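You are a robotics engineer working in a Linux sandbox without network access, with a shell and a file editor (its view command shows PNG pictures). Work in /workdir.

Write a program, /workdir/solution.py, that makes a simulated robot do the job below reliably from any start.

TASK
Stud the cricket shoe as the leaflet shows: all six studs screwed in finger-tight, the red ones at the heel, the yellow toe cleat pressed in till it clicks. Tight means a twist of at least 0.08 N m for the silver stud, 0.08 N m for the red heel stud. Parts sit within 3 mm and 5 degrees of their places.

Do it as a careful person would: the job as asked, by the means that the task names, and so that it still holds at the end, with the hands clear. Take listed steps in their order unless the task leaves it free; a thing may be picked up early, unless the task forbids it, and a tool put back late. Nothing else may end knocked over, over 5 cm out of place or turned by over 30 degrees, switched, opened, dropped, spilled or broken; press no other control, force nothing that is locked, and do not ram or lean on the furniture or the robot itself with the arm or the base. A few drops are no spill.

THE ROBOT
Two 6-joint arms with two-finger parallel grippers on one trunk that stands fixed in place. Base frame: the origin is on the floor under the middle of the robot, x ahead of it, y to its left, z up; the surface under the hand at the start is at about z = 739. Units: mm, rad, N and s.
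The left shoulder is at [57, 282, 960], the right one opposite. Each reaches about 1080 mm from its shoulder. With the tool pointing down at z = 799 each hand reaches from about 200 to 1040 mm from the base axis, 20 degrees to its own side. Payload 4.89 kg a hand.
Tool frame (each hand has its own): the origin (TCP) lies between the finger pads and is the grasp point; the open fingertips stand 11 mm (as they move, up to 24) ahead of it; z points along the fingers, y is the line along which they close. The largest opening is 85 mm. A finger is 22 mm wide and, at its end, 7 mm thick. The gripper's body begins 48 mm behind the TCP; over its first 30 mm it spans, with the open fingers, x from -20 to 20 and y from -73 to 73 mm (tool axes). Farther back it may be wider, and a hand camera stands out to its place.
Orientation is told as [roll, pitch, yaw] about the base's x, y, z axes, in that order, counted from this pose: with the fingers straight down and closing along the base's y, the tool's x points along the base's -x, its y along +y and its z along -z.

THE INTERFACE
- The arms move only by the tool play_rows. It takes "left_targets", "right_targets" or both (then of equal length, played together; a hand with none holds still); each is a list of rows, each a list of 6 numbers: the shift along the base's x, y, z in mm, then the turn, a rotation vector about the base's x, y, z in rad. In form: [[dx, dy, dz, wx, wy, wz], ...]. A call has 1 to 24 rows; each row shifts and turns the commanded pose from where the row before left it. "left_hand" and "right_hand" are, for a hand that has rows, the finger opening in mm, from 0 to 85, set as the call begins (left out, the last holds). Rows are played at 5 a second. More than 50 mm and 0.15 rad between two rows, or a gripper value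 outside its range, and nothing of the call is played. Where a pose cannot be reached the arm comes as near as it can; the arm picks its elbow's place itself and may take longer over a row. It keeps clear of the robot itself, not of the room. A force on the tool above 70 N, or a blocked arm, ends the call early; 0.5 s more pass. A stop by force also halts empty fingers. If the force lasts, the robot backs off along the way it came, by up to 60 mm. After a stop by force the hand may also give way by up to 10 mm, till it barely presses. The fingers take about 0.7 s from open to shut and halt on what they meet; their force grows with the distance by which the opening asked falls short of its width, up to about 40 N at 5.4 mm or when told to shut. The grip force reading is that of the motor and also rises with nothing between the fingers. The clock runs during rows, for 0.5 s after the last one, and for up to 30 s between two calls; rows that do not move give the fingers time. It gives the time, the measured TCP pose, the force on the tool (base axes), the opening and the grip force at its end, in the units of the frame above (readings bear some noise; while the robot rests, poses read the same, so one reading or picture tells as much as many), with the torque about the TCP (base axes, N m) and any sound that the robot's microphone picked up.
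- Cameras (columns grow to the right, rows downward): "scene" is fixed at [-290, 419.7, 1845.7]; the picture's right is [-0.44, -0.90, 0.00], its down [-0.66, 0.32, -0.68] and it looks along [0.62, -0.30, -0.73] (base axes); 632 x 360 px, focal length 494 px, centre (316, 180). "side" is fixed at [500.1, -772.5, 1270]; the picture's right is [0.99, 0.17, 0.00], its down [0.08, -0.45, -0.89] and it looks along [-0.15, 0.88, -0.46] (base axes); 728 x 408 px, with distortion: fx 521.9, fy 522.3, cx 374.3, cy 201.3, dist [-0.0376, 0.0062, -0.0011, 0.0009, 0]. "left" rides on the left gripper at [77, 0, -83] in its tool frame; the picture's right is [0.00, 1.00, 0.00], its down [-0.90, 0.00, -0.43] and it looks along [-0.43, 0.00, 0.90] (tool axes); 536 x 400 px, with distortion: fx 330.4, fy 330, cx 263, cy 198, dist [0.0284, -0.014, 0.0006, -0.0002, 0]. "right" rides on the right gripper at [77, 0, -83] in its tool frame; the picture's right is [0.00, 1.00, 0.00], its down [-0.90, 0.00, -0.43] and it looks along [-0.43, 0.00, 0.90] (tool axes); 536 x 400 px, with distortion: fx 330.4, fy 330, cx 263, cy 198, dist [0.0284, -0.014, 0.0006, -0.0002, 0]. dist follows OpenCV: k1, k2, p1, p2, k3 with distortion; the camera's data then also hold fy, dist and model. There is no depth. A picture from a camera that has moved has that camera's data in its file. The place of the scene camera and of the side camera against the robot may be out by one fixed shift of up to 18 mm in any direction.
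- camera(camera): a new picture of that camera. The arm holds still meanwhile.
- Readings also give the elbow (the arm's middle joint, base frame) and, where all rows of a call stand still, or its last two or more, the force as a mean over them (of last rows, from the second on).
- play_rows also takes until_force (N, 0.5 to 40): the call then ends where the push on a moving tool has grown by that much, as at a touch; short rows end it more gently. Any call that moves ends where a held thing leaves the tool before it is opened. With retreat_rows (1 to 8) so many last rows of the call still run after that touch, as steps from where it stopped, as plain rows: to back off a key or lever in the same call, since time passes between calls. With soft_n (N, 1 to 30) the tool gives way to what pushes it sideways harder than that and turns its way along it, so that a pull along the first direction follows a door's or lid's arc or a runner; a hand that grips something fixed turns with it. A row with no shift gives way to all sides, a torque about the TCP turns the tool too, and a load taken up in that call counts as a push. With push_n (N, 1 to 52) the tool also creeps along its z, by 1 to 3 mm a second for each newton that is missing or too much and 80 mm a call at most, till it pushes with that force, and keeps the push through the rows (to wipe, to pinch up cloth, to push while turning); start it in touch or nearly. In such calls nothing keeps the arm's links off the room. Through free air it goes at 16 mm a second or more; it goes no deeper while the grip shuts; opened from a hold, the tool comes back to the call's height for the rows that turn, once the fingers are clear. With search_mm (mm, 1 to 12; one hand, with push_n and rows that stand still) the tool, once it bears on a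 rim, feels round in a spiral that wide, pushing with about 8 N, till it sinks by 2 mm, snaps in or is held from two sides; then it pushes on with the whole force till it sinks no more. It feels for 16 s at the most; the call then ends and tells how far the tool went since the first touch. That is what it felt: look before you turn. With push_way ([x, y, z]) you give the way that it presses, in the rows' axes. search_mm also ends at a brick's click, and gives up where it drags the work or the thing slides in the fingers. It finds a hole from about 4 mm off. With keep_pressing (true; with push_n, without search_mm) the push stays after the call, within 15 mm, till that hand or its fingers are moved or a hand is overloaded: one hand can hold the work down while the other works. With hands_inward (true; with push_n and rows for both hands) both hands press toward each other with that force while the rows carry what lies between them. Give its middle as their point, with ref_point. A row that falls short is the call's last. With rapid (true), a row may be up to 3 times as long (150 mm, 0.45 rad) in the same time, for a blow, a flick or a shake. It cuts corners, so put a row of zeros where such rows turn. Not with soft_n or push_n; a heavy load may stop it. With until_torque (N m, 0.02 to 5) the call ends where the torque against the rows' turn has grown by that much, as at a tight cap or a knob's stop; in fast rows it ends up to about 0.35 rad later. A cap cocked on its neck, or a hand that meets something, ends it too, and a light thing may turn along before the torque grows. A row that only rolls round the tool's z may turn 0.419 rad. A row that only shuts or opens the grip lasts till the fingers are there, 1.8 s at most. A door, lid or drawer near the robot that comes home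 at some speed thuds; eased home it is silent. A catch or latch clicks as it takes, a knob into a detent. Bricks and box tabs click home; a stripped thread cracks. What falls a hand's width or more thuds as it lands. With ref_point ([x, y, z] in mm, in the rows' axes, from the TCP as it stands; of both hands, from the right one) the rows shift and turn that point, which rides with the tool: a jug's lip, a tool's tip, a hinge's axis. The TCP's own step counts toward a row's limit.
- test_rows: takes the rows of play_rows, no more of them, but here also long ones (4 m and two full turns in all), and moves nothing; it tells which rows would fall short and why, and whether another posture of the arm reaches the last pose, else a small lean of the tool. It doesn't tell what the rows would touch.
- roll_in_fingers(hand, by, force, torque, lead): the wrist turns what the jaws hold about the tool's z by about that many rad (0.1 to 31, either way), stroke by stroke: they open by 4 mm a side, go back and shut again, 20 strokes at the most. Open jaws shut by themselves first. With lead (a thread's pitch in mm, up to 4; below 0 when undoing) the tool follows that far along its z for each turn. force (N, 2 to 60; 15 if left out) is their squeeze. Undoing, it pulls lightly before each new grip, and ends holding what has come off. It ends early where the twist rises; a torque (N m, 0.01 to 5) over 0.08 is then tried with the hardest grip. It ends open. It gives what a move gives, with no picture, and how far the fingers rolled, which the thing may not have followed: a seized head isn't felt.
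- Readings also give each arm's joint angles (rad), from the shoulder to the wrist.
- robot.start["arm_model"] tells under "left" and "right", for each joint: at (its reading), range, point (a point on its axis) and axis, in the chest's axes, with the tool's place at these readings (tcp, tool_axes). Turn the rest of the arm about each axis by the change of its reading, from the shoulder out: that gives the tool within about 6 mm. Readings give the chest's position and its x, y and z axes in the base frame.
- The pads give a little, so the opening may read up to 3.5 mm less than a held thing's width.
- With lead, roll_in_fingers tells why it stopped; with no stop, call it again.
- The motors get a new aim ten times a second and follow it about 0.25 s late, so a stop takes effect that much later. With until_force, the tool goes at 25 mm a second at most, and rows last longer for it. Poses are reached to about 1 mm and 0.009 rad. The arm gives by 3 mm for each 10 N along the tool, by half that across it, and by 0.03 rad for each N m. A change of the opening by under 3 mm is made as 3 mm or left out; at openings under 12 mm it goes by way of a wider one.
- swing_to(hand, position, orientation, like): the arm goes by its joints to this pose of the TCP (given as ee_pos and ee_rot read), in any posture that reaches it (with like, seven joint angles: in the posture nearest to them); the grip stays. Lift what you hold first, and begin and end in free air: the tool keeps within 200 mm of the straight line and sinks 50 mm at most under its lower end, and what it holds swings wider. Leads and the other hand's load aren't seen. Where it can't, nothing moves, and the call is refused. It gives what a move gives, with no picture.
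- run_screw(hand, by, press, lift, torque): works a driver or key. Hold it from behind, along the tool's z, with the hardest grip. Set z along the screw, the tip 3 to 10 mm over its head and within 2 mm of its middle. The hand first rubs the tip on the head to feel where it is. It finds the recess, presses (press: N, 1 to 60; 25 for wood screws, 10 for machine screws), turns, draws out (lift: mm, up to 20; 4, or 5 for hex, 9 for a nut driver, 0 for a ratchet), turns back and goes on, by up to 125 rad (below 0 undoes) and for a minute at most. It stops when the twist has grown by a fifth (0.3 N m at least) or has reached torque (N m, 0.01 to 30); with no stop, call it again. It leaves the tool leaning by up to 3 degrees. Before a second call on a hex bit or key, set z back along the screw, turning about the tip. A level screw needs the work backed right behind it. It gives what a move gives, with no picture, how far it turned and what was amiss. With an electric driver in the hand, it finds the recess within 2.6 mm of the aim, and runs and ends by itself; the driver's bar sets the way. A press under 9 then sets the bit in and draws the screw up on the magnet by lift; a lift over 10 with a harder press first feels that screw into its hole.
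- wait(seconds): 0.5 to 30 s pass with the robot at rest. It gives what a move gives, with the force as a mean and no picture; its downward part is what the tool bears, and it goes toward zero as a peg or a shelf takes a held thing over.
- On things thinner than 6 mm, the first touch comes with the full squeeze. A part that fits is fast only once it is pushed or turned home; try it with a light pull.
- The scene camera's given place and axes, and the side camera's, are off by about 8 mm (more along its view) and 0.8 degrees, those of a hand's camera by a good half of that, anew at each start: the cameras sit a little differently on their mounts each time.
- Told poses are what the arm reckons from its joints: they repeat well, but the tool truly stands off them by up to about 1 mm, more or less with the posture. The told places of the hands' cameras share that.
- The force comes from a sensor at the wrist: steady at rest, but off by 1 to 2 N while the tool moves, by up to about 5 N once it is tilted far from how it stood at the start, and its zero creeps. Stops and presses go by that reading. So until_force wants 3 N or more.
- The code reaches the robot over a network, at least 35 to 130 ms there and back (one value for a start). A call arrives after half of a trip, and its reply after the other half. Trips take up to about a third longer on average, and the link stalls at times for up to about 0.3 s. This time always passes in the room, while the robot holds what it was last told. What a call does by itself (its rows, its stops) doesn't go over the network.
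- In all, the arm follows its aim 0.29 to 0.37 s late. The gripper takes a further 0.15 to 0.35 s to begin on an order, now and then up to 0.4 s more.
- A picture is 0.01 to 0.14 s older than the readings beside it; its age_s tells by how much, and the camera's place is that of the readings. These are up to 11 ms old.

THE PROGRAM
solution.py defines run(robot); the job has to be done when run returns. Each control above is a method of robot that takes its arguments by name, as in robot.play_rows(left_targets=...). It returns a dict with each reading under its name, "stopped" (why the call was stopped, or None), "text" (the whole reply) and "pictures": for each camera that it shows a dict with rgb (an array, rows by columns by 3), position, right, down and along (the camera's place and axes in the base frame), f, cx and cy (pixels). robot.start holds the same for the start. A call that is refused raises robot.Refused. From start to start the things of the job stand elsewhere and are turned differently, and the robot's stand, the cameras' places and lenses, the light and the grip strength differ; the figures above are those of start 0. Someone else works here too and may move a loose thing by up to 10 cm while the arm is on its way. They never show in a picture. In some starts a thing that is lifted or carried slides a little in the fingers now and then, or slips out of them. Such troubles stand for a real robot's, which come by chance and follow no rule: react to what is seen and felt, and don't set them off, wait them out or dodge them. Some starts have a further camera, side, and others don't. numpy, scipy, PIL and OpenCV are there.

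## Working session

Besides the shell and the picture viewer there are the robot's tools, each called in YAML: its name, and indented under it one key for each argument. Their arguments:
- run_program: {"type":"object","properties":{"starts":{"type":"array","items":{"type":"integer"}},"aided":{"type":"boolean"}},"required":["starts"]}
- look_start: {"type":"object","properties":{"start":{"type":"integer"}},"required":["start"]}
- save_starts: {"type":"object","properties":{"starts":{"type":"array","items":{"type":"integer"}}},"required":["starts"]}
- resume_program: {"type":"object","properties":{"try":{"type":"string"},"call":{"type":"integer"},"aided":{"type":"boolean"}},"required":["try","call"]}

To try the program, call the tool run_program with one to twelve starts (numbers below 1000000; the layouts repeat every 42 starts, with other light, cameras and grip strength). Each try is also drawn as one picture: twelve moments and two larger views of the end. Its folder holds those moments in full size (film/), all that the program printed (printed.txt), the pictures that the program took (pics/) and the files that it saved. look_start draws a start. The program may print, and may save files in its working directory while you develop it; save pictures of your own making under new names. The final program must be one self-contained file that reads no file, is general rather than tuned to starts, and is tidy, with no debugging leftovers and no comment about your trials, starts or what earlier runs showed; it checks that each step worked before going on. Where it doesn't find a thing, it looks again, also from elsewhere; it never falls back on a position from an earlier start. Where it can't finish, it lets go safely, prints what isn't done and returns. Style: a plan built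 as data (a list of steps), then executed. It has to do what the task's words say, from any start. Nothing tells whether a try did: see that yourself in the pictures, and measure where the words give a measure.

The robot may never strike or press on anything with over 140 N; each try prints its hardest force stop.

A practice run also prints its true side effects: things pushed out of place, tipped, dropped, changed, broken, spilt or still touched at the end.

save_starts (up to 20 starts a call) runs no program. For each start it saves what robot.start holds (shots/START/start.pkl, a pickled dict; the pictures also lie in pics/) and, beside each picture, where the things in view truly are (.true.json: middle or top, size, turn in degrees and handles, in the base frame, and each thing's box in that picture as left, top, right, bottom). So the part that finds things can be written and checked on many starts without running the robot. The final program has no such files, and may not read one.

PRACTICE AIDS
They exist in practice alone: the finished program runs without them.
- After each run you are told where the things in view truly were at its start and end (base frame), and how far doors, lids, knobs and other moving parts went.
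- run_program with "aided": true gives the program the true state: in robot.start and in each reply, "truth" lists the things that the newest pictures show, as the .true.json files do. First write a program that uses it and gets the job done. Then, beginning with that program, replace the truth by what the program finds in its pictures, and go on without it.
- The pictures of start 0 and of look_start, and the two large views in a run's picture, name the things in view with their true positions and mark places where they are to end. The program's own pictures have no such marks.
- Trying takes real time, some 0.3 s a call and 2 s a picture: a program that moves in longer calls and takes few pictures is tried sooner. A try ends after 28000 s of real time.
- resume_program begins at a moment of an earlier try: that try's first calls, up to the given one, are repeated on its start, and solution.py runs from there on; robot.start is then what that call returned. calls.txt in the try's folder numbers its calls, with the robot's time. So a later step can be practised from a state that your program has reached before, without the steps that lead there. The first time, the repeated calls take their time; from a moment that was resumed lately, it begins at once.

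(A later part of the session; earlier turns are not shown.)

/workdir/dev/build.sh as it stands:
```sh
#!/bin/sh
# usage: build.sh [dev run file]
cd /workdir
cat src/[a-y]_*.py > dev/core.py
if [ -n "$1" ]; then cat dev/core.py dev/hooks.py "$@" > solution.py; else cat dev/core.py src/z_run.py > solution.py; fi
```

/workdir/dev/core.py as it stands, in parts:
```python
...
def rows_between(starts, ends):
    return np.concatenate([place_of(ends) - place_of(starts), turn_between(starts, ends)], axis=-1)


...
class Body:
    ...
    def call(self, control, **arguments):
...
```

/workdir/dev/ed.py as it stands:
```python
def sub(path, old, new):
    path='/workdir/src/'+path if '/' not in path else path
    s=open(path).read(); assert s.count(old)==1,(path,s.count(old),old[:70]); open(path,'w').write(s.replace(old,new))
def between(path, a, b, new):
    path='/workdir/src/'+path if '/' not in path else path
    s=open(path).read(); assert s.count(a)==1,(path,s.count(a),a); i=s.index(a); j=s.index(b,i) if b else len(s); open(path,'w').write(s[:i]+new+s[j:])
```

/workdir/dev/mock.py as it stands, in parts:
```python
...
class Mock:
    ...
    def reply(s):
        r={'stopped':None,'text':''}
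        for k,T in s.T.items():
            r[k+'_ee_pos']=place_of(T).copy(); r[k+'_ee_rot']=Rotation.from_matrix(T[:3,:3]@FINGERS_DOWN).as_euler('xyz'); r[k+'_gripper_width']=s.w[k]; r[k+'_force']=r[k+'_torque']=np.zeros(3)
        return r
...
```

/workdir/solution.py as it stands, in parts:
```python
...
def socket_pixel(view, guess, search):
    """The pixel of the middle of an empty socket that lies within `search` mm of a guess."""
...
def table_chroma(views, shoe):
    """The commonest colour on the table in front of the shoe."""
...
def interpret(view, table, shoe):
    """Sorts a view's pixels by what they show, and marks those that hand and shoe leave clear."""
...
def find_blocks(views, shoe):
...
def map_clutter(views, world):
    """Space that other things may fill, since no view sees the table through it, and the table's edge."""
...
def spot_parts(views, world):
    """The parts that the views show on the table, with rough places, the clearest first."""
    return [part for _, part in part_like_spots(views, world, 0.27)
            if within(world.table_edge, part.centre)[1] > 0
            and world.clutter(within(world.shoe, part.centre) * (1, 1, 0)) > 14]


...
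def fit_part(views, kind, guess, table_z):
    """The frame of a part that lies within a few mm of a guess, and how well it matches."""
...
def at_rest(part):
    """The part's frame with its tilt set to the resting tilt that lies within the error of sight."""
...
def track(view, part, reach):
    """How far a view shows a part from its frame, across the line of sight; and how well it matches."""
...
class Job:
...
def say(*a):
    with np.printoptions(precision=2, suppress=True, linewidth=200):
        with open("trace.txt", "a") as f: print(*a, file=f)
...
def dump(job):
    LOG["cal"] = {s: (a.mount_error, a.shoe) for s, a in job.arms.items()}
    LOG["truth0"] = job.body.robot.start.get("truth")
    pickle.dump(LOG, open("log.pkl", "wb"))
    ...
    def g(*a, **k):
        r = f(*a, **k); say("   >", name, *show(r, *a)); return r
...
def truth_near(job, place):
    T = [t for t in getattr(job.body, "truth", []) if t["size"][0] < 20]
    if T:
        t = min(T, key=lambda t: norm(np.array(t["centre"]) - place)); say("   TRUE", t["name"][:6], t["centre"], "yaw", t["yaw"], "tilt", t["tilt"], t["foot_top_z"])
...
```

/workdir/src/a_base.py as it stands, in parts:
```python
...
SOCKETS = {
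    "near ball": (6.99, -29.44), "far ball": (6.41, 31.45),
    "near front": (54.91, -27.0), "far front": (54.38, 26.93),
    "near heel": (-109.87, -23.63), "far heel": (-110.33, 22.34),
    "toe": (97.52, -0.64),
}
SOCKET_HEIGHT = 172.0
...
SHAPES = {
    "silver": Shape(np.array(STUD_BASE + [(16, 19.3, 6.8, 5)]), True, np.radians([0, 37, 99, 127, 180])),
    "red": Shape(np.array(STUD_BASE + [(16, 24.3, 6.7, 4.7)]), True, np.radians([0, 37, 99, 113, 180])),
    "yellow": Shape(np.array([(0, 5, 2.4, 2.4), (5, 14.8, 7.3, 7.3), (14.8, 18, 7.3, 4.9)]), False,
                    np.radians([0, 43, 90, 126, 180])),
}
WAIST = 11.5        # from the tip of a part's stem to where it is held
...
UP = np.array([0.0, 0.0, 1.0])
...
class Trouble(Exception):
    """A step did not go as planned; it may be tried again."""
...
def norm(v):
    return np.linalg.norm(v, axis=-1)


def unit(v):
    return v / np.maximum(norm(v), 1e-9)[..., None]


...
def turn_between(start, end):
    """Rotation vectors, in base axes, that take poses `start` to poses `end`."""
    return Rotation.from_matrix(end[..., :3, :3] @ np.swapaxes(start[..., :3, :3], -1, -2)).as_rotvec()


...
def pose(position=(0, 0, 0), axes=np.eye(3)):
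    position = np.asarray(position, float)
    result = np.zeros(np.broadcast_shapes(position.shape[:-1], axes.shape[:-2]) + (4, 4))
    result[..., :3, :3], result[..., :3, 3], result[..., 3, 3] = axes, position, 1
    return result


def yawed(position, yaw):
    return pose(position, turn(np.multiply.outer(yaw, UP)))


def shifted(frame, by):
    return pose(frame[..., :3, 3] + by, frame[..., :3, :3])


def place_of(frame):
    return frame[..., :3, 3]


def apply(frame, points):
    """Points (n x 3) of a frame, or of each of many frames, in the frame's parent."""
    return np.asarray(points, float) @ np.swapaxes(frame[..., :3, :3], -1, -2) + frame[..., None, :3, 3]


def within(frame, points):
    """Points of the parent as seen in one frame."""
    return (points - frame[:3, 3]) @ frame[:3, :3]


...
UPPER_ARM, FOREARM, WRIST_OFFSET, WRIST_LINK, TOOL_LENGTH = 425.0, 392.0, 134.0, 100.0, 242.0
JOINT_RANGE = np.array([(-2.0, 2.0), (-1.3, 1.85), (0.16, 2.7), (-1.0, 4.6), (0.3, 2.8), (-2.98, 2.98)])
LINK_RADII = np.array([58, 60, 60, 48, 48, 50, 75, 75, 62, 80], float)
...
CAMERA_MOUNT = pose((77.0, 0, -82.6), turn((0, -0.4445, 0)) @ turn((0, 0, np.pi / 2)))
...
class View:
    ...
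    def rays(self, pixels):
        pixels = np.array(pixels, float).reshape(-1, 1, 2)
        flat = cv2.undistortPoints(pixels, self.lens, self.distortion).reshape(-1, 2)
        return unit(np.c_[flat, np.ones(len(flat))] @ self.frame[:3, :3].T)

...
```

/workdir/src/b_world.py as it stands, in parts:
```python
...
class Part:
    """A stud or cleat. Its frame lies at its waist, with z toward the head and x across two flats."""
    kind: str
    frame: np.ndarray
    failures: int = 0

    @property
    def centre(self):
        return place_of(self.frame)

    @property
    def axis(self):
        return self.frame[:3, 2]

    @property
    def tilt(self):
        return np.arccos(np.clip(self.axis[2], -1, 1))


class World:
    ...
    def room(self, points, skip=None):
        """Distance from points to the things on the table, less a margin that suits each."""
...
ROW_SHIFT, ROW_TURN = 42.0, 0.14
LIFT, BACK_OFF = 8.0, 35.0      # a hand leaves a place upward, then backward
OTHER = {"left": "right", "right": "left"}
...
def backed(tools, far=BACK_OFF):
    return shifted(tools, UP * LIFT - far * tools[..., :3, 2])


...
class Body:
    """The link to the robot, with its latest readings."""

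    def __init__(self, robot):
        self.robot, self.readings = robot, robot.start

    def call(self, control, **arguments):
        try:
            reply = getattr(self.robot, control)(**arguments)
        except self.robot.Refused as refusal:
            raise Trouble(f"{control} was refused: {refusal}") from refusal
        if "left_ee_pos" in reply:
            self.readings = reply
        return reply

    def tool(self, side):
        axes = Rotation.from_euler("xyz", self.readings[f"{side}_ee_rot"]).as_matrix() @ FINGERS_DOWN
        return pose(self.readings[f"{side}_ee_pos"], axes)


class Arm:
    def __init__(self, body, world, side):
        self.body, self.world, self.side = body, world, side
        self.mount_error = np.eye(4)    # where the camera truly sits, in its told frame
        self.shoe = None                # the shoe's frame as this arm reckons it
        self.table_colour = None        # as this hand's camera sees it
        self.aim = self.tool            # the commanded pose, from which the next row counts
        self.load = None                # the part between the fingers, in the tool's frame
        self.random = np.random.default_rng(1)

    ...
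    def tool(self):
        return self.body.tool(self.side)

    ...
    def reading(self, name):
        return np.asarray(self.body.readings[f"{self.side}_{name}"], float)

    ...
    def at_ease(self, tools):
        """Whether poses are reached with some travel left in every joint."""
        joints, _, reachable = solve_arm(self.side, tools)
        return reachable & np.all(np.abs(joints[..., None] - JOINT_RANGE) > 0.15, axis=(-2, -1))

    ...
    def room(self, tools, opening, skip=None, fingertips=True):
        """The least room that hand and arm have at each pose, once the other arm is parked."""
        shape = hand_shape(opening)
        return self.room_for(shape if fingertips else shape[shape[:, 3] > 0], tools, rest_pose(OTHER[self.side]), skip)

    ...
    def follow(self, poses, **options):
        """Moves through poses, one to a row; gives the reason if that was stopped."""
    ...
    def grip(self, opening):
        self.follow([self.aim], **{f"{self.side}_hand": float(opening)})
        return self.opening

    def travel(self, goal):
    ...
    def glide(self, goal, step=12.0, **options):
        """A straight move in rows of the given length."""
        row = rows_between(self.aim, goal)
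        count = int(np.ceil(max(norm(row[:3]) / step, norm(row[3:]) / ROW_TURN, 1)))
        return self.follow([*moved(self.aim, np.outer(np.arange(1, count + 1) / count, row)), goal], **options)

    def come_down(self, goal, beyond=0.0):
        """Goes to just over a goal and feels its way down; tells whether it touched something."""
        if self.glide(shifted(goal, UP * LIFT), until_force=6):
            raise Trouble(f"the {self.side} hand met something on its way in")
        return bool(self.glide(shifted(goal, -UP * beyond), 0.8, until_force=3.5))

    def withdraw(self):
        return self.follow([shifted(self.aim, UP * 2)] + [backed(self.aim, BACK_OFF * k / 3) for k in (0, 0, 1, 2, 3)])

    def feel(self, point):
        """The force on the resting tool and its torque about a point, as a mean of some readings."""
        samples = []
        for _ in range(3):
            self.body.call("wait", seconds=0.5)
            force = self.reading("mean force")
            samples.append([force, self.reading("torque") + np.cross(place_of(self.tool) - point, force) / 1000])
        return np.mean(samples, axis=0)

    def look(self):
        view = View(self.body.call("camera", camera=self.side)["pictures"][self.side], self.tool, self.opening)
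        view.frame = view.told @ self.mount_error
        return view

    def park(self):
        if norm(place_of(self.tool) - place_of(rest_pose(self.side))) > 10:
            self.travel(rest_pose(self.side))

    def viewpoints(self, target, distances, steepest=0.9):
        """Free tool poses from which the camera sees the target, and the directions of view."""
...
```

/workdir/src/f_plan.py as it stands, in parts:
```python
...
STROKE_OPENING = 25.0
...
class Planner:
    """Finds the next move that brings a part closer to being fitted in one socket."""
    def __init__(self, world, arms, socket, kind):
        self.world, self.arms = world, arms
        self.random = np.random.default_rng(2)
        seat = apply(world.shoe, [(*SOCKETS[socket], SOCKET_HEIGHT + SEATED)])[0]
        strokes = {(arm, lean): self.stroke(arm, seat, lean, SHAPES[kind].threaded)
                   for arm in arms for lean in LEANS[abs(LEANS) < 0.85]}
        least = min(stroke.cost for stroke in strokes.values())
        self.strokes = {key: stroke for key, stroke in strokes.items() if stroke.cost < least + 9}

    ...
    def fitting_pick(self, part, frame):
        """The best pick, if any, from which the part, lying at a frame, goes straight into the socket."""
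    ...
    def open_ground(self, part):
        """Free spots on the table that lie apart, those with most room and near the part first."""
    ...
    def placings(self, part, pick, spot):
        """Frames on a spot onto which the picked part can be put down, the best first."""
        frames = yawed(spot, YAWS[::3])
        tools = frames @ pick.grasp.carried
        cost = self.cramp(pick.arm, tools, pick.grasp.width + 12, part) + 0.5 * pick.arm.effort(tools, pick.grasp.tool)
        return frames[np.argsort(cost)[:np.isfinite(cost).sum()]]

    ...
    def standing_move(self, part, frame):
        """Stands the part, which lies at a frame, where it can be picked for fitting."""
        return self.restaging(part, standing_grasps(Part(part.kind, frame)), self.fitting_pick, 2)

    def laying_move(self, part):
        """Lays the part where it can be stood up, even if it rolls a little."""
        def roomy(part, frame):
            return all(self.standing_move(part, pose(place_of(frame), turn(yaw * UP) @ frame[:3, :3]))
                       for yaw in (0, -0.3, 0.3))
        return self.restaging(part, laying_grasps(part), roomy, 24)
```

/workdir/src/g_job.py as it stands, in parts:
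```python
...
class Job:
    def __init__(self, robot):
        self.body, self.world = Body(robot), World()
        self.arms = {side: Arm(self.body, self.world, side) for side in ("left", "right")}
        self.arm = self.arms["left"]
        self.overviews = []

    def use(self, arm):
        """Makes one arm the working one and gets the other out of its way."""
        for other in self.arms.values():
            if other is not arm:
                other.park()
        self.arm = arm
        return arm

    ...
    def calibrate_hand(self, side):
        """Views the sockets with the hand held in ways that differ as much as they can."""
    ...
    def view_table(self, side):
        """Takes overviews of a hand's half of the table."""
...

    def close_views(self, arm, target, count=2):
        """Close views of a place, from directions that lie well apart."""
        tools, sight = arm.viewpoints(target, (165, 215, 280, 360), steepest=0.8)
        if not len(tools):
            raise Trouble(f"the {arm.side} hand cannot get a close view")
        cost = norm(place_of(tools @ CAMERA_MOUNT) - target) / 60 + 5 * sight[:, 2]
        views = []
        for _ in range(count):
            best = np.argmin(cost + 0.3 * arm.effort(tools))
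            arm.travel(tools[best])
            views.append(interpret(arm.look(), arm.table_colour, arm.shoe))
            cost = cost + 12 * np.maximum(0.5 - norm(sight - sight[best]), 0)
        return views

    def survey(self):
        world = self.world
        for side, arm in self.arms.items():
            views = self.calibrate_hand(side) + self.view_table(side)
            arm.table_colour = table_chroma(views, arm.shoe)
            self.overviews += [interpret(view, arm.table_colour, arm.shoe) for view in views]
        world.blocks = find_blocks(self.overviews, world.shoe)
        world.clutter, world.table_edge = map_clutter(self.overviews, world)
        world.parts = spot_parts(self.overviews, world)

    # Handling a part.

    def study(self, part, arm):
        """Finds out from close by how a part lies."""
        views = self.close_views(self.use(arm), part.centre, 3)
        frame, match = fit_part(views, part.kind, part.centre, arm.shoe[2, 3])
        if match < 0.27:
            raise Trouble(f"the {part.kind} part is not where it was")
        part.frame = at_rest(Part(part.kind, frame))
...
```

```bash
cd /workdir && python3 - <<'EOF'
import sys; sys.path.insert(0,'dev')
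from ed import *
sub('a_base.py','(-1.0, 4.6), (0.3, 2.8), (-2.98, 2.98)])','(0.3, 4.3), (0.3, 2.53), (-2.98, 2.98)])\nJOINT_RESERVE = np.array([0.1, 0.1, 0.12, 0.1, 0.03, 0.12])')
sub('b_world.py','''np.all(np.abs(joints[..., None] - JOINT_RANGE) > 0.15, axis=(-2, -1))''','''np.all(np.abs(joints[..., None] - JOINT_RANGE).min(axis=-1) > JOINT_RESERVE, axis=-1)''')
sub('b_world.py','''        self.robot, self.readings = robot, robot.start
''','''        self.robot, self.readings, self.sounds = robot, robot.start, ""
''')
sub('b_world.py','''            self.readings = reply
''','''            self.readings = reply
        self.sounds += str(reply.get("heard", ""))
''')
sub('b_world.py','"""The link to the robot, with its latest readings."""','"""The link to the robot, with its latest readings and what it has heard."""')
sub('f_plan.py','''        self.world, self.arms = world, arms
''','''        self.world, self.arms, self.socket = world, arms, socket
''')
s=open('src/g_job.py').read()
open('src/h_job.py','w').write(s[:s.index('    # Handling a part.')]+'''    def search(self):
        """Looks over the table anew for the blocks and the loose parts."""
        world = self.world
        views = [interpret(view, self.arms[side].table_colour, world.shoe)
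                 for side in (self.arm.side, OTHER[self.arm.side]) for view in self.view_table(side)]
        world.parts = spot_parts(views, world)

    def find_part(self, kind):
        """A loose part of this kind, with its frame freshly measured from close by."""
        world = self.world
        if not any(part.kind == kind for part in world.parts):
            self.search()
        parts = [part for part in world.parts if part.kind == kind]
        if not parts:
            raise Trouble(f"no loose {kind} part is to be seen")
        part = min(parts, key=lambda part: (part.failures, not part.handled, -world.room(part.centre + UP * 25, part)))
        views = self.close_views(part.centre)
        others = [other for other in world.parts if other is not part]
        spots = [spot for spot in spot_parts(views, world) if spot.kind == kind and norm(spot.centre - part.centre) < 140
                 and all(norm(spot.centre - other.centre) > 14 for other in others)]
        spot = min(spots, key=lambda spot: norm(spot.centre - part.centre), default=part)
        if norm(spot.centre - part.centre) > 20:
            part.frame = spot.frame
            raise Trouble(f"the {kind} part has moved")
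        frame, match = fit_part(views, kind, spot.centre, world.table_z)
        if match < 0.27:
            world.parts = others
            raise Trouble(f"the {kind} part is not where it was")
        part.frame = at_rest(Part(kind, frame))
        return part

    # Handling a part.

    def take(self, pick, part):
        arm, grasp = self.use(pick.arm), pick.grasp
        arm.grip(pick.opening)
        arm.travel(backed(grasp.tool))
        shift, match = track(arm.look(), part, 4.0)
        if match < 0.2 or norm(shift) > 3:
            raise Trouble(f"the {part.kind} part has moved")
        goal = shifted(grasp.tool, shift)
        if arm.come_down(goal):
            if norm(place_of(arm.tool) - place_of(goal)) > 3:
                raise Trouble("the fingers met something beside the part")
            arm.glide(shifted(arm.aim, UP * 0.6))
        hold = np.linalg.inv(grasp.carried) @ grasp.rested
        hold[:3:2, 3] = within(arm.tool, part.centre + shift)[::2]
        if arm.grip(0) < 12:
            raise Trouble(f"the fingers missed the {part.kind} part")
        self.world.parts.remove(part)
        arm.load, self.pick = Part(part.kind, hold, part.failures, handled=True), pick
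        arm.withdraw()

    def check_load(self, arm):
        """Looks how the part sits between the fingers, and gives that view."""
        view, load = arm.look(), arm.load
        if arm.opening < 12:
            raise Trouble(f"the {load.kind} part has slipped out of the fingers")
        shift, match = track(view, Part(load.kind, arm.tool @ load.frame), 5.0)
        load.frame = shifted(load.frame, shift @ arm.tool[:3, :3])
        return view

    def put_down(self, arm, frame):
        """Puts the held part on the table so that it lies at a frame."""
        arm.travel(backed(frame @ np.linalg.inv(arm.load.frame)))
        self.check_load(arm)
        arm.come_down(frame @ np.linalg.inv(arm.load.frame), beyond=5)
        self.world.parts.append(arm.release())

    def offer(self, arm, socket, yaw):
        """Sets the held part's stem in a socket. Gives the place of the socket's mouth."""
        mouth = apply(arm.shoe, [(*SOCKETS[socket], SOCKET_HEIGHT)])[0]
        axes = turn(UP * yaw) @ self.pick.grasp.carried[:3, :3]

        def over(place):
            return pose(place + UP * WAIST - axes @ arm.load.centre, axes)

        arm.travel(shifted(over(mouth), UP * 22 - 14 * axes[:, 0] * (1, 1, 0)))
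        view = self.check_load(arm)
        pixel = socket_pixel(view, mouth, 3)
        if pixel is not None:
            eye = place_of(view.frame)
            mouth = eye + view.rays(pixel)[0] * norm(mouth - eye)
        if not arm.come_down(over(mouth), beyond=9):
            raise Trouble("the part did not touch its socket")
        return mouth

    def fasten(self, planner, pick):
        """Takes the held part to its socket and screws or presses it home."""
        arm, stroke = pick.arm, planner.strokes[pick.arm, pick.grasp.lean]
        mouth = self.offer(arm, planner.socket, stroke.start)
        if SHAPES[arm.load.kind].threaded:
            part = Screwing(arm, mouth, stroke.span).run()
        else:
            part = press_home(arm, mouth)
        self.world.fitted[planner.socket] = part
        track(arm.look(), part, 5.0)

    def recover(self, planner):
        """Gets the hand into free air, and what it still holds safely onto the table."""
        arm = self.arm
        if arm.opening < 12:
            arm.load = None
            arm.grip(STROKE_OPENING)
        if arm.is_down:
            arm.withdraw()
        for spot in planner.open_ground(Part("", arm.tool)) if arm.load else []:
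            for frame in planner.placings(None, self.pick, spot)[:1]:
                return self.put_down(arm, frame @ self.pick.grasp.rested)

    def fit(self, kind, socket):
        """Fits one part, after as many moves as it takes to get a good hold on it."""
        planner = Planner(self.world, list(self.arms.values()), socket, kind)
        for _ in range(14):
            part = None
            try:
                self.recover(planner)
                part = self.find_part(kind)
                pick = planner.fitting_pick(part, part.frame)
                if pick:
                    self.take(pick, part)
                    return self.fasten(planner, pick)
                move = planner.standing_move(part, part.frame) or planner.laying_move(part)
                if not move:
                    raise Trouble(f"no hand can get at the {kind} part")
                self.take(move[0], part)
                self.put_down(move[0].arm, move[1])
            except Trouble as trouble:
                print(f"{socket}: {trouble}")
                for troubled in filter(None, (part, self.arm.load)):
                    troubled.failures += 1
        self.recover(planner)
        raise Trouble("too many tries went wrong")
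''')
import os; os.remove('src/g_job.py')
between('h_job.py','    def close_views','        for _ in range(count)','''    def close_views(self, target, count=3):
        """Close views of a place from directions that lie well apart, by the hand that sees it better."""
        options = []
        for arm in self.arms.values():
            tools, sight = arm.viewpoints(target, (165, 215, 280, 360), steepest=0.8)
            cost = norm(place_of(tools @ CAMERA_MOUNT) - target) / 60 + 5 * sight[:, 2]
            if len(tools) >= count:
                options.append((np.sort(cost)[:40].mean() + 10 / len(tools) - (arm is self.arm), arm, tools, sight, cost))
        if not options:
            raise Trouble("no hand can get a close view")
        _, arm, tools, sight, cost = min(options, key=lambda option: option[0])
        self.use(arm)
        views = []
''')
sub('h_job.py','''        self.overviews = []
''','''        self.pick = None    # how the part in the hand was taken
''')
between('h_job.py','    def survey','    def search','''    def survey(self):
        """Calibrates both hands' cameras and maps the table."""
        world, overviews = self.world, []
        for side, arm in self.arms.items():
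            views = self.calibrate_hand(side) + self.view_table(side)
            arm.table_colour = table_chroma(views, arm.shoe)
            overviews += [interpret(view, arm.table_colour, arm.shoe) for view in views]
        world.blocks = find_blocks(overviews, world.shoe)
        world.clutter, world.table_edge = map_clutter(overviews, world)
        world.parts = spot_parts(overviews, world)

''')
sub('b_world.py','    failures: int = 0\n','    failures: int = 0\n    handled: bool = False\n')
sub('b_world.py','''        self.load = None ''','''        self.is_down = False            # whether the fingertips are down at the table or a socket
        self.load = None ''')
sub('b_world.py','''        if self.glide(shifted(goal, UP * LIFT), until_force=6):''','''        self.is_down = True
        if self.glide(shifted(goal, UP * LIFT), until_force=6):''')
between('b_world.py','    def withdraw','    def feel','''    def withdraw(self):
        self.follow([shifted(self.aim, UP * 2)] + [backed(self.aim, BACK_OFF * k / 3) for k in (0, 0, 1, 2, 3)])
        self.is_down = False

    def release(self):
        """Lets go of the part and backs off. Gives the part as it was left."""
        part, self.load = self.load, None
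        part.frame = self.tool @ part.frame
        self.grip(self.opening + 11)
        self.withdraw()
        return part

''')
open('src/g_fasten.py','w').write('''

# ---------------------------------------------------------------- screwing and pressing

LEAD = 0.8 / (2 * np.pi)    # how far a stud sinks for each rad
THREAD_ANGLE = 12 * np.pi   # a stud is home after about so much
TIGHT = 0.16                # N m: finger-tight with a good margin
HARDEST_PRESS = 50.0


class Screwing:
    """Turns the held stud, whose stem stands in its socket, clockwise till it is tight."""

    def __init__(self, arm, mouth, span):
        self.arm, self.span = arm, span
        self.mouth = mouth + (place_of(arm.tool @ arm.load.frame) - mouth) * (0.5, 0.5, 0)
        self.start = pose(place_of(arm.tool) - self.mouth, arm.aim[:3, :3])
        self.earlier = 0.0      # how far the stud was turned before this stroke

    @property
    def angle(self):
        """How far the hand is turned from the start of its stroke."""
        return (0.3 - turn_between(self.start, self.arm.aim)[2]) % (2 * np.pi) - 0.3

    @property
    def turned(self):
        return self.earlier + self.angle

    def turn(self, by, step, **options):
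        angles = self.angle + np.linspace(0, by, int(abs(by) / step) + 2)[1:]
        sunk = LEAD * np.clip(self.earlier + angles, self.turned, THREAD_ANGLE + 2)
        return self.arm.follow(yawed(self.mouth - np.outer(sunk, UP), -angles) @ self.start,
                               rapid=step > ROW_TURN, **options)

    def shut(self):
        if self.arm.grip(0) < 12:
            raise Trouble("the stud is gone from its socket")

    def reach_back(self):
        """Lets go, turns back by whole flats and takes hold again."""
        back = (self.angle + 0.05) // (np.pi / 3) * np.pi / 3
        self.arm.grip(STROKE_OPENING)
        self.turn(-back, self.quick)
        self.earlier += back
        self.shut()

    @property
    def quick(self):
        """The turn in a row while the thread runs free; less where a leaning hand swings wide."""
        return 0.4 - 0.4 * norm(self.start[:2, 2])

    def holds(self):
        """Tries with a light pull whether the thread has taken."""
        arm, aim = self.arm, self.arm.aim
        arm.follow([aim] * 2)
        before = arm.reading("mean force")[2]
        arm.follow([shifted(aim, UP * lift) for lift in (1, 2, 3, 3, 3, 3)])
        pull, rise = before - arm.reading("mean force")[2], arm.tool[2, 3] - aim[2, 3]
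        arm.glide(aim, 1.5)
        return pull > 2 and rise < 1.7

    def tighten(self):
        """Turns on in small steps till the twist is enough; tells whether it got there."""
        self.arm.grip(STROKE_OPENING)
        slack = self.arm.feel(self.mouth)[1, 2]
        self.shut()
        for _ in range(12):
            if self.arm.feel(self.mouth)[1, 2] - slack > TIGHT:
                return True
            self.turn(0.02, 0.03)
        return False

    def run(self):
        arm = self.arm
        self.turn(min(self.span, 2 * np.pi / 3), 0.12, until_torque=0.2)
        if not self.holds():
            raise Trouble("the stud's thread did not take")
        while self.turned < 1.5 * THREAD_ANGLE:
            if self.angle > self.span - 0.04:
                self.reach_back()
            free = THREAD_ANGLE - 2.5 - self.turned
            if free > 0.1:
                stopped = self.turn(min(self.span - self.angle, free), self.quick, until_torque=0.15)
            else:
                stopped = self.turn(self.span - self.angle, 0.05, until_torque=0.08)
            if stopped and self.tighten():
                say("TIGHT after", round(self.turned, 2), "height", place_of(arm.tool @ arm.load.frame) - self.mouth)
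                return arm.release()
        raise Trouble("the stud does not get tight")


def press_home(arm, mouth):
    """Presses the held cleat into its socket, harder and harder till it clicks."""
    start, along = arm.aim, arm.aim[:3, 2]
    down = unit(-UP - along * along[2])     # the arm yields more along the tool than across it
    arm.body.sounds = ""
    for depth in range(3, 31, 3):
        arm.glide(shifted(start, down * depth), 1.0)
        if "snap" in arm.body.sounds or "click" in arm.body.sounds or arm.reading("force")[2] > HARDEST_PRESS:
            break
    say("PRESSED", arm.body.sounds, arm.reading("force"), place_of(arm.tool @ arm.load.frame) - mouth)
    arm.glide(shifted(arm.aim, down * 3), 1.0)
    arm.glide(pose(place_of(arm.tool) + UP * 0.5, start[:3, :3]), 2.0)
    return arm.release()
''')
open('src/z_run.py','w').write('''

# ---------------------------------------------------------------- the plan

Step = namedtuple("Step", "what action arguments")


def build_plan():
    studs = [("silver", socket) for socket in ("far ball", "far front", "near ball", "near front")]
    studs += [("red", socket) for socket in ("far heel", "near heel")]
    return [
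        Step("find the shoe", Job.find_shoe, ()),
        Step("survey the table", Job.survey, ()),
        *(Step(f"screw a {kind} stud into the {socket} socket", Job.fit, (kind, socket)) for kind, socket in studs),
        Step("press the yellow cleat into the toe socket", Job.fit, ("yellow", "toe")),
    ]


def run(robot):
    job, plan = Job(robot), build_plan()
    for number, step in enumerate(plan):
        try:
            step.action(job, *step.arguments)
        except Trouble as trouble:
            print(f"Stopped, as {trouble}. Not done:", "; ".join(step.what for step in plan[number:]))
            break
    job.arm.park()
''')
open('dev/run5.py','w').write('''
_fit=Job.fit
def _f(job,kind,socket):
    say("=====",socket,job.body.readings["t"]); return _fit(job,kind,socket)
Job.fit=_f
_take=Job.take
def _t(job,pick,part):
    truth_near(job,part.centre); g=pick.grasp
    say("PICK",pick.arm.side,"lean %.0f put lean %.0f to tilt %.0f cost %.1f open %.0f"%(np.degrees(np.arccos(-g.tool[2,2].clip(-1,1))),np.degrees(g.lean),np.degrees(Part("",g.rested).tilt),pick.cost,pick.opening),within(job.world.shoe,part.centre)); _take(job,pick,part); truth_near(job,place_of(pick.arm.tool))
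Job.take=_t
_offer=Job.offer
def _o(job,arm,socket,yaw):
    m=_offer(job,arm,socket,yaw); say("OFFER socket shift",m-apply(arm.shoe,[(*SOCKETS[socket],SOCKET_HEIGHT)])[0],"tip",apply(arm.tool@arm.load.frame,[-UP*WAIST])[0]-m,"pulled",place_of(arm.tool)-place_of(arm.aim)); truth_near(job,m); return m
Job.offer=_o
_init=Job.__init__
def _i(job,robot): _init(job,robot); LOGJOB.append(job)
Job.__init__=_i; LOGJOB=[]
_print=print
def print(*a,**k):
    _print(*a,**k)
    if "file" not in k: say("PRINT",*a)
_run=run
def run(robot):
    try: _run(robot)
    finally: dump(LOGJOB[0])
''')
EOF
sh dev/build.sh src/z_run.py dev/run5.py; python3 -m pyflakes solution.py 2>/dev/null | head
```

```text
(no output)
```

run_program:
  starts: [0,8,9,25]
  aided: true

```text
start 0: the program ran to its end; ended at 856 s after 377 calls; force stops 0; side effects: none; picture: runs/017_start0/film.png
truly, at the start (base frame, mm): silver stud middle [314.0, 106.0, 749.0], turned 20.0 degrees; silver stud middle [422.0, -49.0, 749.0], turned -107.0 degrees; silver stud middle [331.0, -182.0, 749.0], turned -40.0 degrees; silver stud middle [449.0, -242.0, 749.0], turned 22.0 degrees; red heel stud middle [434.0, 59.0, 747.0], turned -39.0 degrees; red heel stud middle [456.0, -185.0, 747.0], turned 73.0 degrees; yellow toe cleat middle [451.0, 18.0, 746.0], turned -40.0 degrees; long air duct middle [565.0, 345.0, 799.0], turned -82.0 degrees; short air duct middle [571.0, 275.0, 772.0], turned -82.0 degrees; orange nozzle middle [438.0, 340.0, 783.0], turned -87.0 degrees; boot warmer leaflet middle [749.0, 531.0, 872.0], turned -85.0 degrees; stud leaflet middle [770.0, 27.0, 872.0], turned -72.0 degrees; orange nozzle middle [399.0, 261.0, 783.0], turned -87.0 degrees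; long stud block middle [391.0, -161.0, 748.0], turned -85.0 degrees; black riser middle [478.0, -365.0, 760.0], turned -81.0 degrees; dark side brush middle [601.0, -390.0, 755.0], turned -85.0 degrees
truly, at the end (base frame, mm): silver stud middle [332.0, 194.0, 749.0], turned 0.0 degrees; silver stud middle [420.0, 170.0, 748.0], turned 39.0 degrees; silver stud middle [560.0, -64.0, 916.0], turned -54.0 degrees; silver stud middle [441.0, -294.0, 749.0], turned -150.0 degrees; red heel stud middle [434.0, 59.0, 747.0], turned -39.0 degrees; red heel stud middle [456.0, -185.0, 747.0], turned 73.0 degrees; yellow toe cleat middle [451.0, 18.0, 746.0], turned -40.0 degrees; flat tread brush middle [410.0, -511.0, 759.0], turned -87.0 degrees; charcoal filter middle [326.0, 556.0, 764.0], turned -81.0 degrees; boot warmer base middle [496.0, 510.0, 767.0], turned -85.0 degrees; orange nozzle middle [438.0, 340.0, 783.0], turned -87.0 degrees
far ball: the stud is gone from its socket
far ball: the left hand did not get to its aim: None
far ball: the left hand met something on its way in
far ball: the left hand met something on its way in
far ball: the left hand met something on its way in
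far ball: the left hand met something on its way in
far ball: the right hand met something on its way in
far ball: the left hand met something on its way in
far ball: the right hand met something on its way in
far ball: the left hand met something on its way in
far ball: the left hand met something on its way in
far ball: the right hand met something on its way in
far ball: the right hand met something on its way in
Stopped, as too many tries went wrong. Not done: screw a silver stud into the far ball socket; screw a silver stud into the far front socket; screw a silver stud into the near ball socket; screw a silver stud into the near front socket; screw a red stud into the far heel socket; screw a red stud into the near heel socket; press the yellow cleat into the toe socket

start 8: the program ran to its end; ended at 700 s after 343 calls; force stops 0; side effects: none; picture: runs/017_start8/film.png
truly, at the start (base frame, mm): silver stud middle [720.0, 142.0, 747.0], turned -96.0 degrees; silver stud middle [648.0, -51.0, 747.0], turned 149.0 degrees; silver stud middle [708.0, -124.0, 745.0], turned -90.0 degrees; silver stud middle [619.0, -255.0, 745.0], turned 100.0 degrees; red heel stud middle [741.0, 99.0, 745.0], turned -119.0 degrees; red heel stud middle [750.0, -159.0, 745.0], turned -175.0 degrees; yellow toe cleat middle [733.0, 1.0, 744.0], turned 141.0 degrees; orange nozzle middle [692.0, 268.0, 781.0], turned -87.0 degrees
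truly, at the end (base frame, mm): silver stud middle [855.0, -56.0, 914.0], turned 75.0 degrees; silver stud middle [619.0, 201.0, 747.0], turned -152.0 degrees; silver stud middle [722.0, -90.0, 747.0], turned 150.0 degrees; silver stud middle [753.0, -285.0, 747.0], turned 150.0 degrees; red heel stud middle [741.0, 99.0, 745.0], turned -119.0 degrees; red heel stud middle [750.0, -159.0, 745.0], turned -175.0 degrees; yellow toe cleat middle [733.0, 1.0, 744.0], turned 141.0 degrees
far ball: the fingers missed the silver part
far ball: the stud is gone from its socket
far ball: the right hand did not get to its aim: None
far ball: the right hand met something on its way in
far ball: the right hand met something on its way in
far ball: the right hand met something on its way in
far ball: the right hand met something on its way in
far ball: the right hand met something on its way in
far ball: the right hand met something on its way in
Stopped, as too many tries went wrong. Not done: screw a silver stud into the far ball socket; screw a silver stud into the far front socket; screw a silver stud into the near ball socket; screw a silver stud into the near front socket; screw a red stud into the far heel socket; screw a red stud into the near heel socket; press the yellow cleat into the toe socket

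start 9: the program ran to its end; ended at 705 s after 313 calls; force stops 0; side effects: none; picture: runs/017_start9/film.png
truly, at the start (base frame, mm): silver stud middle [367.0, 136.0, 754.0], turned -2.0 degrees; silver stud middle [334.0, -137.0, 755.0], turned 82.0 degrees; silver stud middle [299.0, -187.0, 755.0], turned 172.0 degrees; silver stud middle [324.0, -298.0, 755.0], turned 167.0 degrees; red heel stud middle [375.0, -41.0, 753.0], turned -75.0 degrees; red heel stud middle [436.0, -239.0, 753.0], turned -140.0 degrees; yellow toe cleat middle [310.0, -93.0, 753.0], turned -151.0 degrees; long stud block middle [389.0, -223.0, 755.0], turned -88.0 degrees; long air duct middle [588.0, 273.0, 806.0], turned -85.0 degrees; black riser middle [465.0, -431.0, 767.0], turned -84.0 degrees; orange nozzle middle [418.0, 198.0, 790.0], turned -90.0 degrees; short air duct middle [590.0, 203.0, 779.0], turned -85.0 degrees; orange nozzle middle [461.0, 275.0, 790.0], turned -90.0 degrees; dark side brush middle [586.0, -462.0, 762.0], turned -88.0 degrees; orange clamp knob middle [375.0, -444.0, 754.0], turned -88.0 degrees
truly, at the end (base frame, mm): silver stud middle [426.0, -89.0, 755.0], turned 165.0 degrees; silver stud middle [359.0, -360.0, 754.0], turned 87.0 degrees; silver stud middle [562.0, -135.0, 922.0], turned -94.0 degrees; silver stud middle [342.0, 153.0, 755.0], turned -90.0 degrees; red heel stud middle [375.0, -41.0, 753.0], turned -75.0 degrees; red heel stud middle [436.0, -239.0, 753.0], turned -140.0 degrees; yellow toe cleat middle [310.0, -93.0, 753.0], turned -151.0 degrees; flat tread brush middle [390.0, -573.0, 766.0], turned -90.0 degrees; black riser middle [465.0, -431.0, 767.0], turned -84.0 degrees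; orange clamp knob middle [375.0, -444.0, 754.0], turned -88.0 degrees
far ball: the stud is gone from its socket
far ball: the left hand did not get to its aim: None
far ball: the left hand met something on its way in
far ball: the right hand did not get to its aim: None
far ball: the silver part has moved
far ball: the fingers missed the silver part
far ball: the left hand met something on its way in
far ball: the left hand met something on its way in
far ball: the right hand met something on its way in
far ball: the right hand met something on its way in
Stopped, as too many tries went wrong. Not done: screw a silver stud into the far ball socket; screw a silver stud into the far front socket; screw a silver stud into the near ball socket; screw a silver stud into the near front socket; screw a red stud into the far heel socket; screw a red stud into the near heel socket; press the yellow cleat into the toe socket

start 25: the program ran to its end; ended at 811 s after 424 calls; force stops 0; side effects: none; picture: runs/017_start25/film.png
truly, at the start (base frame, mm): silver stud middle [810.0, 147.0, 754.0], turned 21.0 degrees; silver stud middle [836.0, -114.0, 754.0], turned -156.0 degrees; silver stud middle [960.0, -84.0, 754.0], turned 166.0 degrees; silver stud middle [929.0, -208.0, 754.0], turned -86.0 degrees; red heel stud middle [738.0, -3.0, 752.0], turned -133.0 degrees; red heel stud middle [978.0, -137.0, 752.0], turned -173.0 degrees; yellow toe cleat middle [863.0, 60.0, 752.0], turned 103.0 degrees; orange nozzle middle [656.0, 247.0, 789.0], turned -52.0 degrees; orange nozzle middle [642.0, 333.0, 789.0], turned -52.0 degrees; filter hood middle [504.0, 354.0, 755.0], turned -50.0 degrees
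truly, at the end (base frame, mm): silver stud middle [724.0, 189.0, 754.0], turned -166.0 degrees; silver stud middle [634.0, 154.0, 754.0], turned -75.0 degrees; silver stud middle [974.0, 73.0, 923.0], turned 140.0 degrees; silver stud middle [774.0, -40.0, 753.0], turned -48.0 degrees; red heel stud middle [738.0, -3.0, 752.0], turned -133.0 degrees; red heel stud middle [978.0, -137.0, 752.0], turned -173.0 degrees; yellow toe cleat middle [863.0, 60.0, 752.0], turned 103.0 degrees; charcoal filter middle [427.0, 446.0, 770.0], turned -46.0 degrees
far ball: the stud is gone from its socket
far ball: the left hand met something on its way in
far ball: the left hand met something on its way in
far ball: the left hand met something on its way in
far ball: the left hand met something on its way in
far ball: the silver part has moved
far ball: the left hand met something on its way in
far ball: the left hand met something on its way in
far ball: the left hand met something on its way in
Stopped, as too many tries went wrong. Not done: screw a silver stud into the far ball socket; screw a silver stud into the far front socket; screw a silver stud into the near ball socket; screw a silver stud into the near front socket; screw a red stud into the far heel socket; screw a red stud into the near heel socket; press the yellow cleat into the toe socket
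```

```bash
cd /workdir && cat > dev/seg.sh <<'EOF'
#!/bin/sh
# seg.sh run pattern occurrence before after
n=$(grep -n -E "$2" /workdir/runs/$1/trace.txt | sed -n "${3:-1}p" | cut -d: -f1)
sed -n "$((n-${4:-0})),$((n+${5:-10}))p" /workdir/runs/$1/trace.txt | sed -E 's/ ([a-z_]+<[a-z_]+)<[a-z_<>]*/ \1/; s/stopped in (row [0-9]+) \([a-z]+ hand\): (.{22}).*/\1 \2/; s/, /,/g' | cut -c1-190
EOF
chmod +x dev/seg.sh; dev/seg.sh 017_start0 OFFER 1 3 12; echo ...;  dev/seg.sh 017_start0 "is gone" 1 14 4
```

```text
   > track silver shift(tool) [0.55 0.1  0.39] match 0.38 at [ 0.57  0.   21.68]
51 109.1 l glide<come_down 3 [560.0,-62.2,952.7] [0.002,0.003,2.047] F [0.1,-0.1,0.5] Tz -0.02 w 14.8 39.9
52 112.1 l glide<come_down 23 [559.5,-62.8,944.0] [0.002,0.003,2.047] F [0.3,-0.4,1.1] Tz -0.03 w 14.8 39.8 row 12 the force on the tool 
OFFER socket shift [ 0.08 -0.23 -0.1 ] tip [ 0.03 -0.57 -0.54] pulled [ 0.05 -0.45 -0.  ]
   TRUE silver [560.0,-64.0,920.0] yaw 87.0 tilt 0 [910.0,930.0]
53 116.4 l turn<run 18 [560.4,-63.3,944.0] [0.0,0.004,-0.044] F [-3.2,1.2,1.5] Tz 0.0 w 14.8 39.9
54 117.6 l holds<run 2 [560.4,-63.4,944.0] [0.0,0.005,-0.044] F [-3.0,0.9,1.2] Tz -0.02 w 14.8 39.7
55 119.6 l holds<run 6 [560.5,-63.4,944.1] [0.0,0.007,-0.044] F [-1.7,0.8,-5.7] Tz -0.02 w 14.8 39.4
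56 121.0 l glide<holds 3 [560.5,-63.4,944.1] [0.0,0.007,-0.044] F [-3.2,1.8,0.3] Tz -0.02 w 14.8 39.9
57 123.4 l turn<run 8 [559.2,-63.5,943.9] [-0.006,-0.003,3.098] F [-0.3,0.6,0.2] Tz -0.01 w 14.8 39.4
58 124.8 l grip<reach_back 1 [559.2,-63.5,943.9] [-0.006,-0.003,3.098] F [0.4,0.0,0.5] Tz -0.02 w 24.4 0.1
59 128.4 l turn<reach_back 14 [560.3,-63.0,943.9] [-0.002,-0.003,2.052] F [0.6,-0.5,0.5] Tz -0.03 w 24.4 0.1
60 130.0 l grip<shut 1 [559.8,-63.2,944.3] [0.0,-0.003,2.052] F [-2.0,-1.6,0.3] Tz -0.03 w 14.8 39.4
61 133.6 l turn<run 14 [559.4,-63.5,943.6] [-0.004,-0.004,3.098] F [-0.3,0.7,0.1] Tz -0.02 w 14.8 39.8
62 135.0 l grip<reach_back 1 [559.4,-63.5,943.6] [-0.004,-0.004,3.098] F [0.3,0.2,0.4] Tz -0.03 w 24.4 0.1
63 138.7 l turn<reach_back 14 [560.0,-62.4,943.9] [0.0,-0.005,2.047] F [0.6,-0.6,0.5] Tz -0.04 w 24.4 0.1
...
73 166.7 l turn<run 14 [559.5,-63.5,943.5] [-0.004,-0.004,3.096] F [-0.2,-0.4,-2.1] Tz 0.0 w 14.8 40.0
74 169.0 l grip<reach_back 1 [559.5,-63.4,944.2] [-0.004,-0.004,3.096] F [0.2,-0.3,-0.1] Tz -0.01 w 24.4 0.1
75 172.7 l turn<reach_back 14 [560.5,-62.5,944.3] [0.0,-0.003,2.05] F [0.5,-0.5,0.0] Tz -0.02 w 24.4 0.1
76 174.1 l grip<shut 1 [559.5,-63.1,944.5] [0.004,-0.005,2.051] F [-1.7,-1.9,0.6] Tz -0.04 w 14.8 39.7
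77 177.7 l turn<run 14 [559.1,-63.4,943.7] [-0.002,-0.002,3.096] F [0.0,0.3,0.8] Tz -0.02 w 14.8 39.8
78 179.1 l grip<reach_back 1 [559.1,-63.4,943.7] [-0.002,-0.002,3.094] F [0.6,0.0,0.7] Tz -0.03 w 24.4 0.1
79 182.7 l turn<reach_back 14 [559.5,-62.5,943.8] [-0.003,0.0,2.049] F [0.7,-0.2,0.6] Tz -0.03 w 24.4 0.1
80 184.3 l grip<shut 1 [559.7,-63.1,944.3] [-0.002,0.002,2.047] F [-0.9,-3.2,0.5] Tz -0.01 w 14.8 40.0
81 187.1 l turn<run 10 [560.1,-64.9,949.0] [0.003,-0.009,-1.73] F [-1.8,-1.7,9.9] Tz -0.02 w 0.0 30.0
82 193.2 l turn<run 24 [560.4,-64.9,949.0] [0.005,0.002,-2.892] F [0.0,-0.2,9.9] Tz 0.0 w 0.0 30.0
83 195.2 l turn<run 6 [560.4,-64.9,949.0] [0.0,0.0,3.1] F [0.8,-0.6,9.5] Tz -0.02 w 0.0 29.9
84 197.1 l grip<reach_back 1 [560.5,-64.9,949.1] [0.0,0.0,3.1] F [1.0,0.4,0.4] Tz -0.03 w 24.7 0.1
85 200.7 l turn<reach_back 14 [561.0,-63.5,944.0] [0.0,-0.002,2.054] F [0.3,0.3,0.6] Tz -0.02 w 24.7 0.1
86 202.2 l grip<shut 1 [560.6,-64.0,949.1] [0.0,0.002,2.054] F [-2.0,-0.2,9.7] Tz -0.03 w 0.0 29.6
PRINT far ball: the stud is gone from its socket
87 204.3 l grip<recover 1 [560.6,-64.0,949.3] [0.0,-0.002,2.054] F [0.2,-0.2,0.6] Tz -0.04 w 24.7 0.0
88 206.3 l withdraw<recover 6 [560.6,-63.3,986.9] [0.0,0.0,2.054] F [-0.1,-0.4,0.1] Tz -0.04 w 24.7 0.0
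89 210.3 l travel<close_views 13 [334.3,129.4,823.2] [0.131,0.121,1.078] F [0.5,-0.3,0.4] Tz -0.03 w 24.7 0.1
PRINT far ball: the left hand did not get to its aim: None
```

```bash
cd /workdir && cat > dev/run4.py <<'EOF'
def run(robot):
    job=Job(robot); a=job.arms['left']
    def go(row,n,**k):
        T=a.tool
        for i in range(n): job.body.call('play_rows',left_targets=[list(np.multiply(row,[1,1,1,1,1,(-1)**i]))]*24,**k)
        print(row,n*24,k,np.round(rows_between(T,a.tool),3).tolist())
    go([0,0,.04,0,0,0],4); go([0,0,.14,0,0,0],4); go([0,0,.04,0,0,0.03],4); go([0,0,.14,0,0,0.03],4); go([0,0,.14,0,0,0.03],4,rapid=True); go([0,0,0,0.0004,0.00004,0],4)
EOF
sh dev/build.sh dev/run4.py
```

```text
(no output)
```

resume_program:
  try: "017_start0"
  call: 1

```text
start 0: the program ran to its end; ended at 138 s after 24 calls; force stops 0; side effects: none; picture: runs/018_start0/film.png
truly, at the start (base frame, mm): silver stud middle [314.0, 106.0, 749.0], turned 20.0 degrees; silver stud middle [422.0, -49.0, 749.0], turned -107.0 degrees; silver stud middle [331.0, -182.0, 749.0], turned -40.0 degrees; silver stud middle [449.0, -242.0, 749.0], turned 22.0 degrees; red heel stud middle [434.0, 59.0, 747.0], turned -39.0 degrees; red heel stud middle [456.0, -185.0, 747.0], turned 73.0 degrees; yellow toe cleat middle [451.0, 18.0, 746.0], turned -40.0 degrees; long air duct middle [565.0, 345.0, 799.0], turned -82.0 degrees; short air duct middle [571.0, 275.0, 772.0], turned -82.0 degrees; orange nozzle middle [438.0, 340.0, 783.0], turned -87.0 degrees; boot warmer leaflet middle [749.0, 531.0, 872.0], turned -85.0 degrees; stud leaflet middle [770.0, 27.0, 872.0], turned -72.0 degrees; orange nozzle middle [399.0, 261.0, 783.0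], turned -87.0 degrees; long stud block middle [391.0, -161.0, 748.0], turned -85.0 degrees; black riser middle [478.0, -365.0, 760.0], turned -81.0 degrees; dark side brush middle [601.0, -390.0, 755.0], turned -85.0 degrees
truly, at the end (base frame, mm): silver stud middle [314.0, 106.0, 749.0], turned 20.0 degrees; silver stud middle [422.0, -49.0, 749.0], turned -107.0 degrees; silver stud middle [331.0, -182.0, 749.0], turned -40.0 degrees; silver stud middle [449.0, -242.0, 749.0], turned 22.0 degrees; red heel stud middle [434.0, 59.0, 747.0], turned -39.0 degrees; red heel stud middle [456.0, -185.0, 747.0], turned 73.0 degrees; yellow toe cleat middle [451.0, 18.0, 746.0], turned -40.0 degrees; long air duct middle [565.0, 345.0, 799.0], turned -82.0 degrees; short air duct middle [571.0, 275.0, 772.0], turned -82.0 degrees; orange nozzle middle [438.0, 340.0, 783.0], turned -87.0 degrees; boot warmer leaflet middle [749.0, 531.0, 872.0], turned -85.0 degrees; stud leaflet middle [770.0, 27.0, 872.0], turned -72.0 degrees; orange nozzle middle [399.0, 261.0, 783.0], turned -87.0 degrees; flat tread brush middle [410.0, -511.0, 759.0], turned -87.0 degrees
[0, 0, 0.04, 0, 0, 0] 96 {} [0.0, 0.0, 0.0, 0.002, -0.0, -0.0]
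[0, 0, 0.14, 0, 0, 0] 96 {} [-0.1, 0.2, 9.8, 0.0, 0.0, 0.0]
[0, 0, 0.04, 0, 0, 0.03] 96 {} [-0.3, 0.1, 0.0, -0.002, 0.002, 0.002]
[0, 0, 0.14, 0, 0, 0.03] 96 {} [0.6, -0.3, 9.8, -0.002, 0.001, 0.0]
[0, 0, 0.14, 0, 0, 0.03] 96 {'rapid': True} [-0.4, 0.3, 9.2, 0.0, -0.001, -0.002]
[0, 0, 0, 0.0004, 4e-05, 0] 96 {} [0.0, -0.4, 0.1, 0.037, -0.008, 0.002]
```

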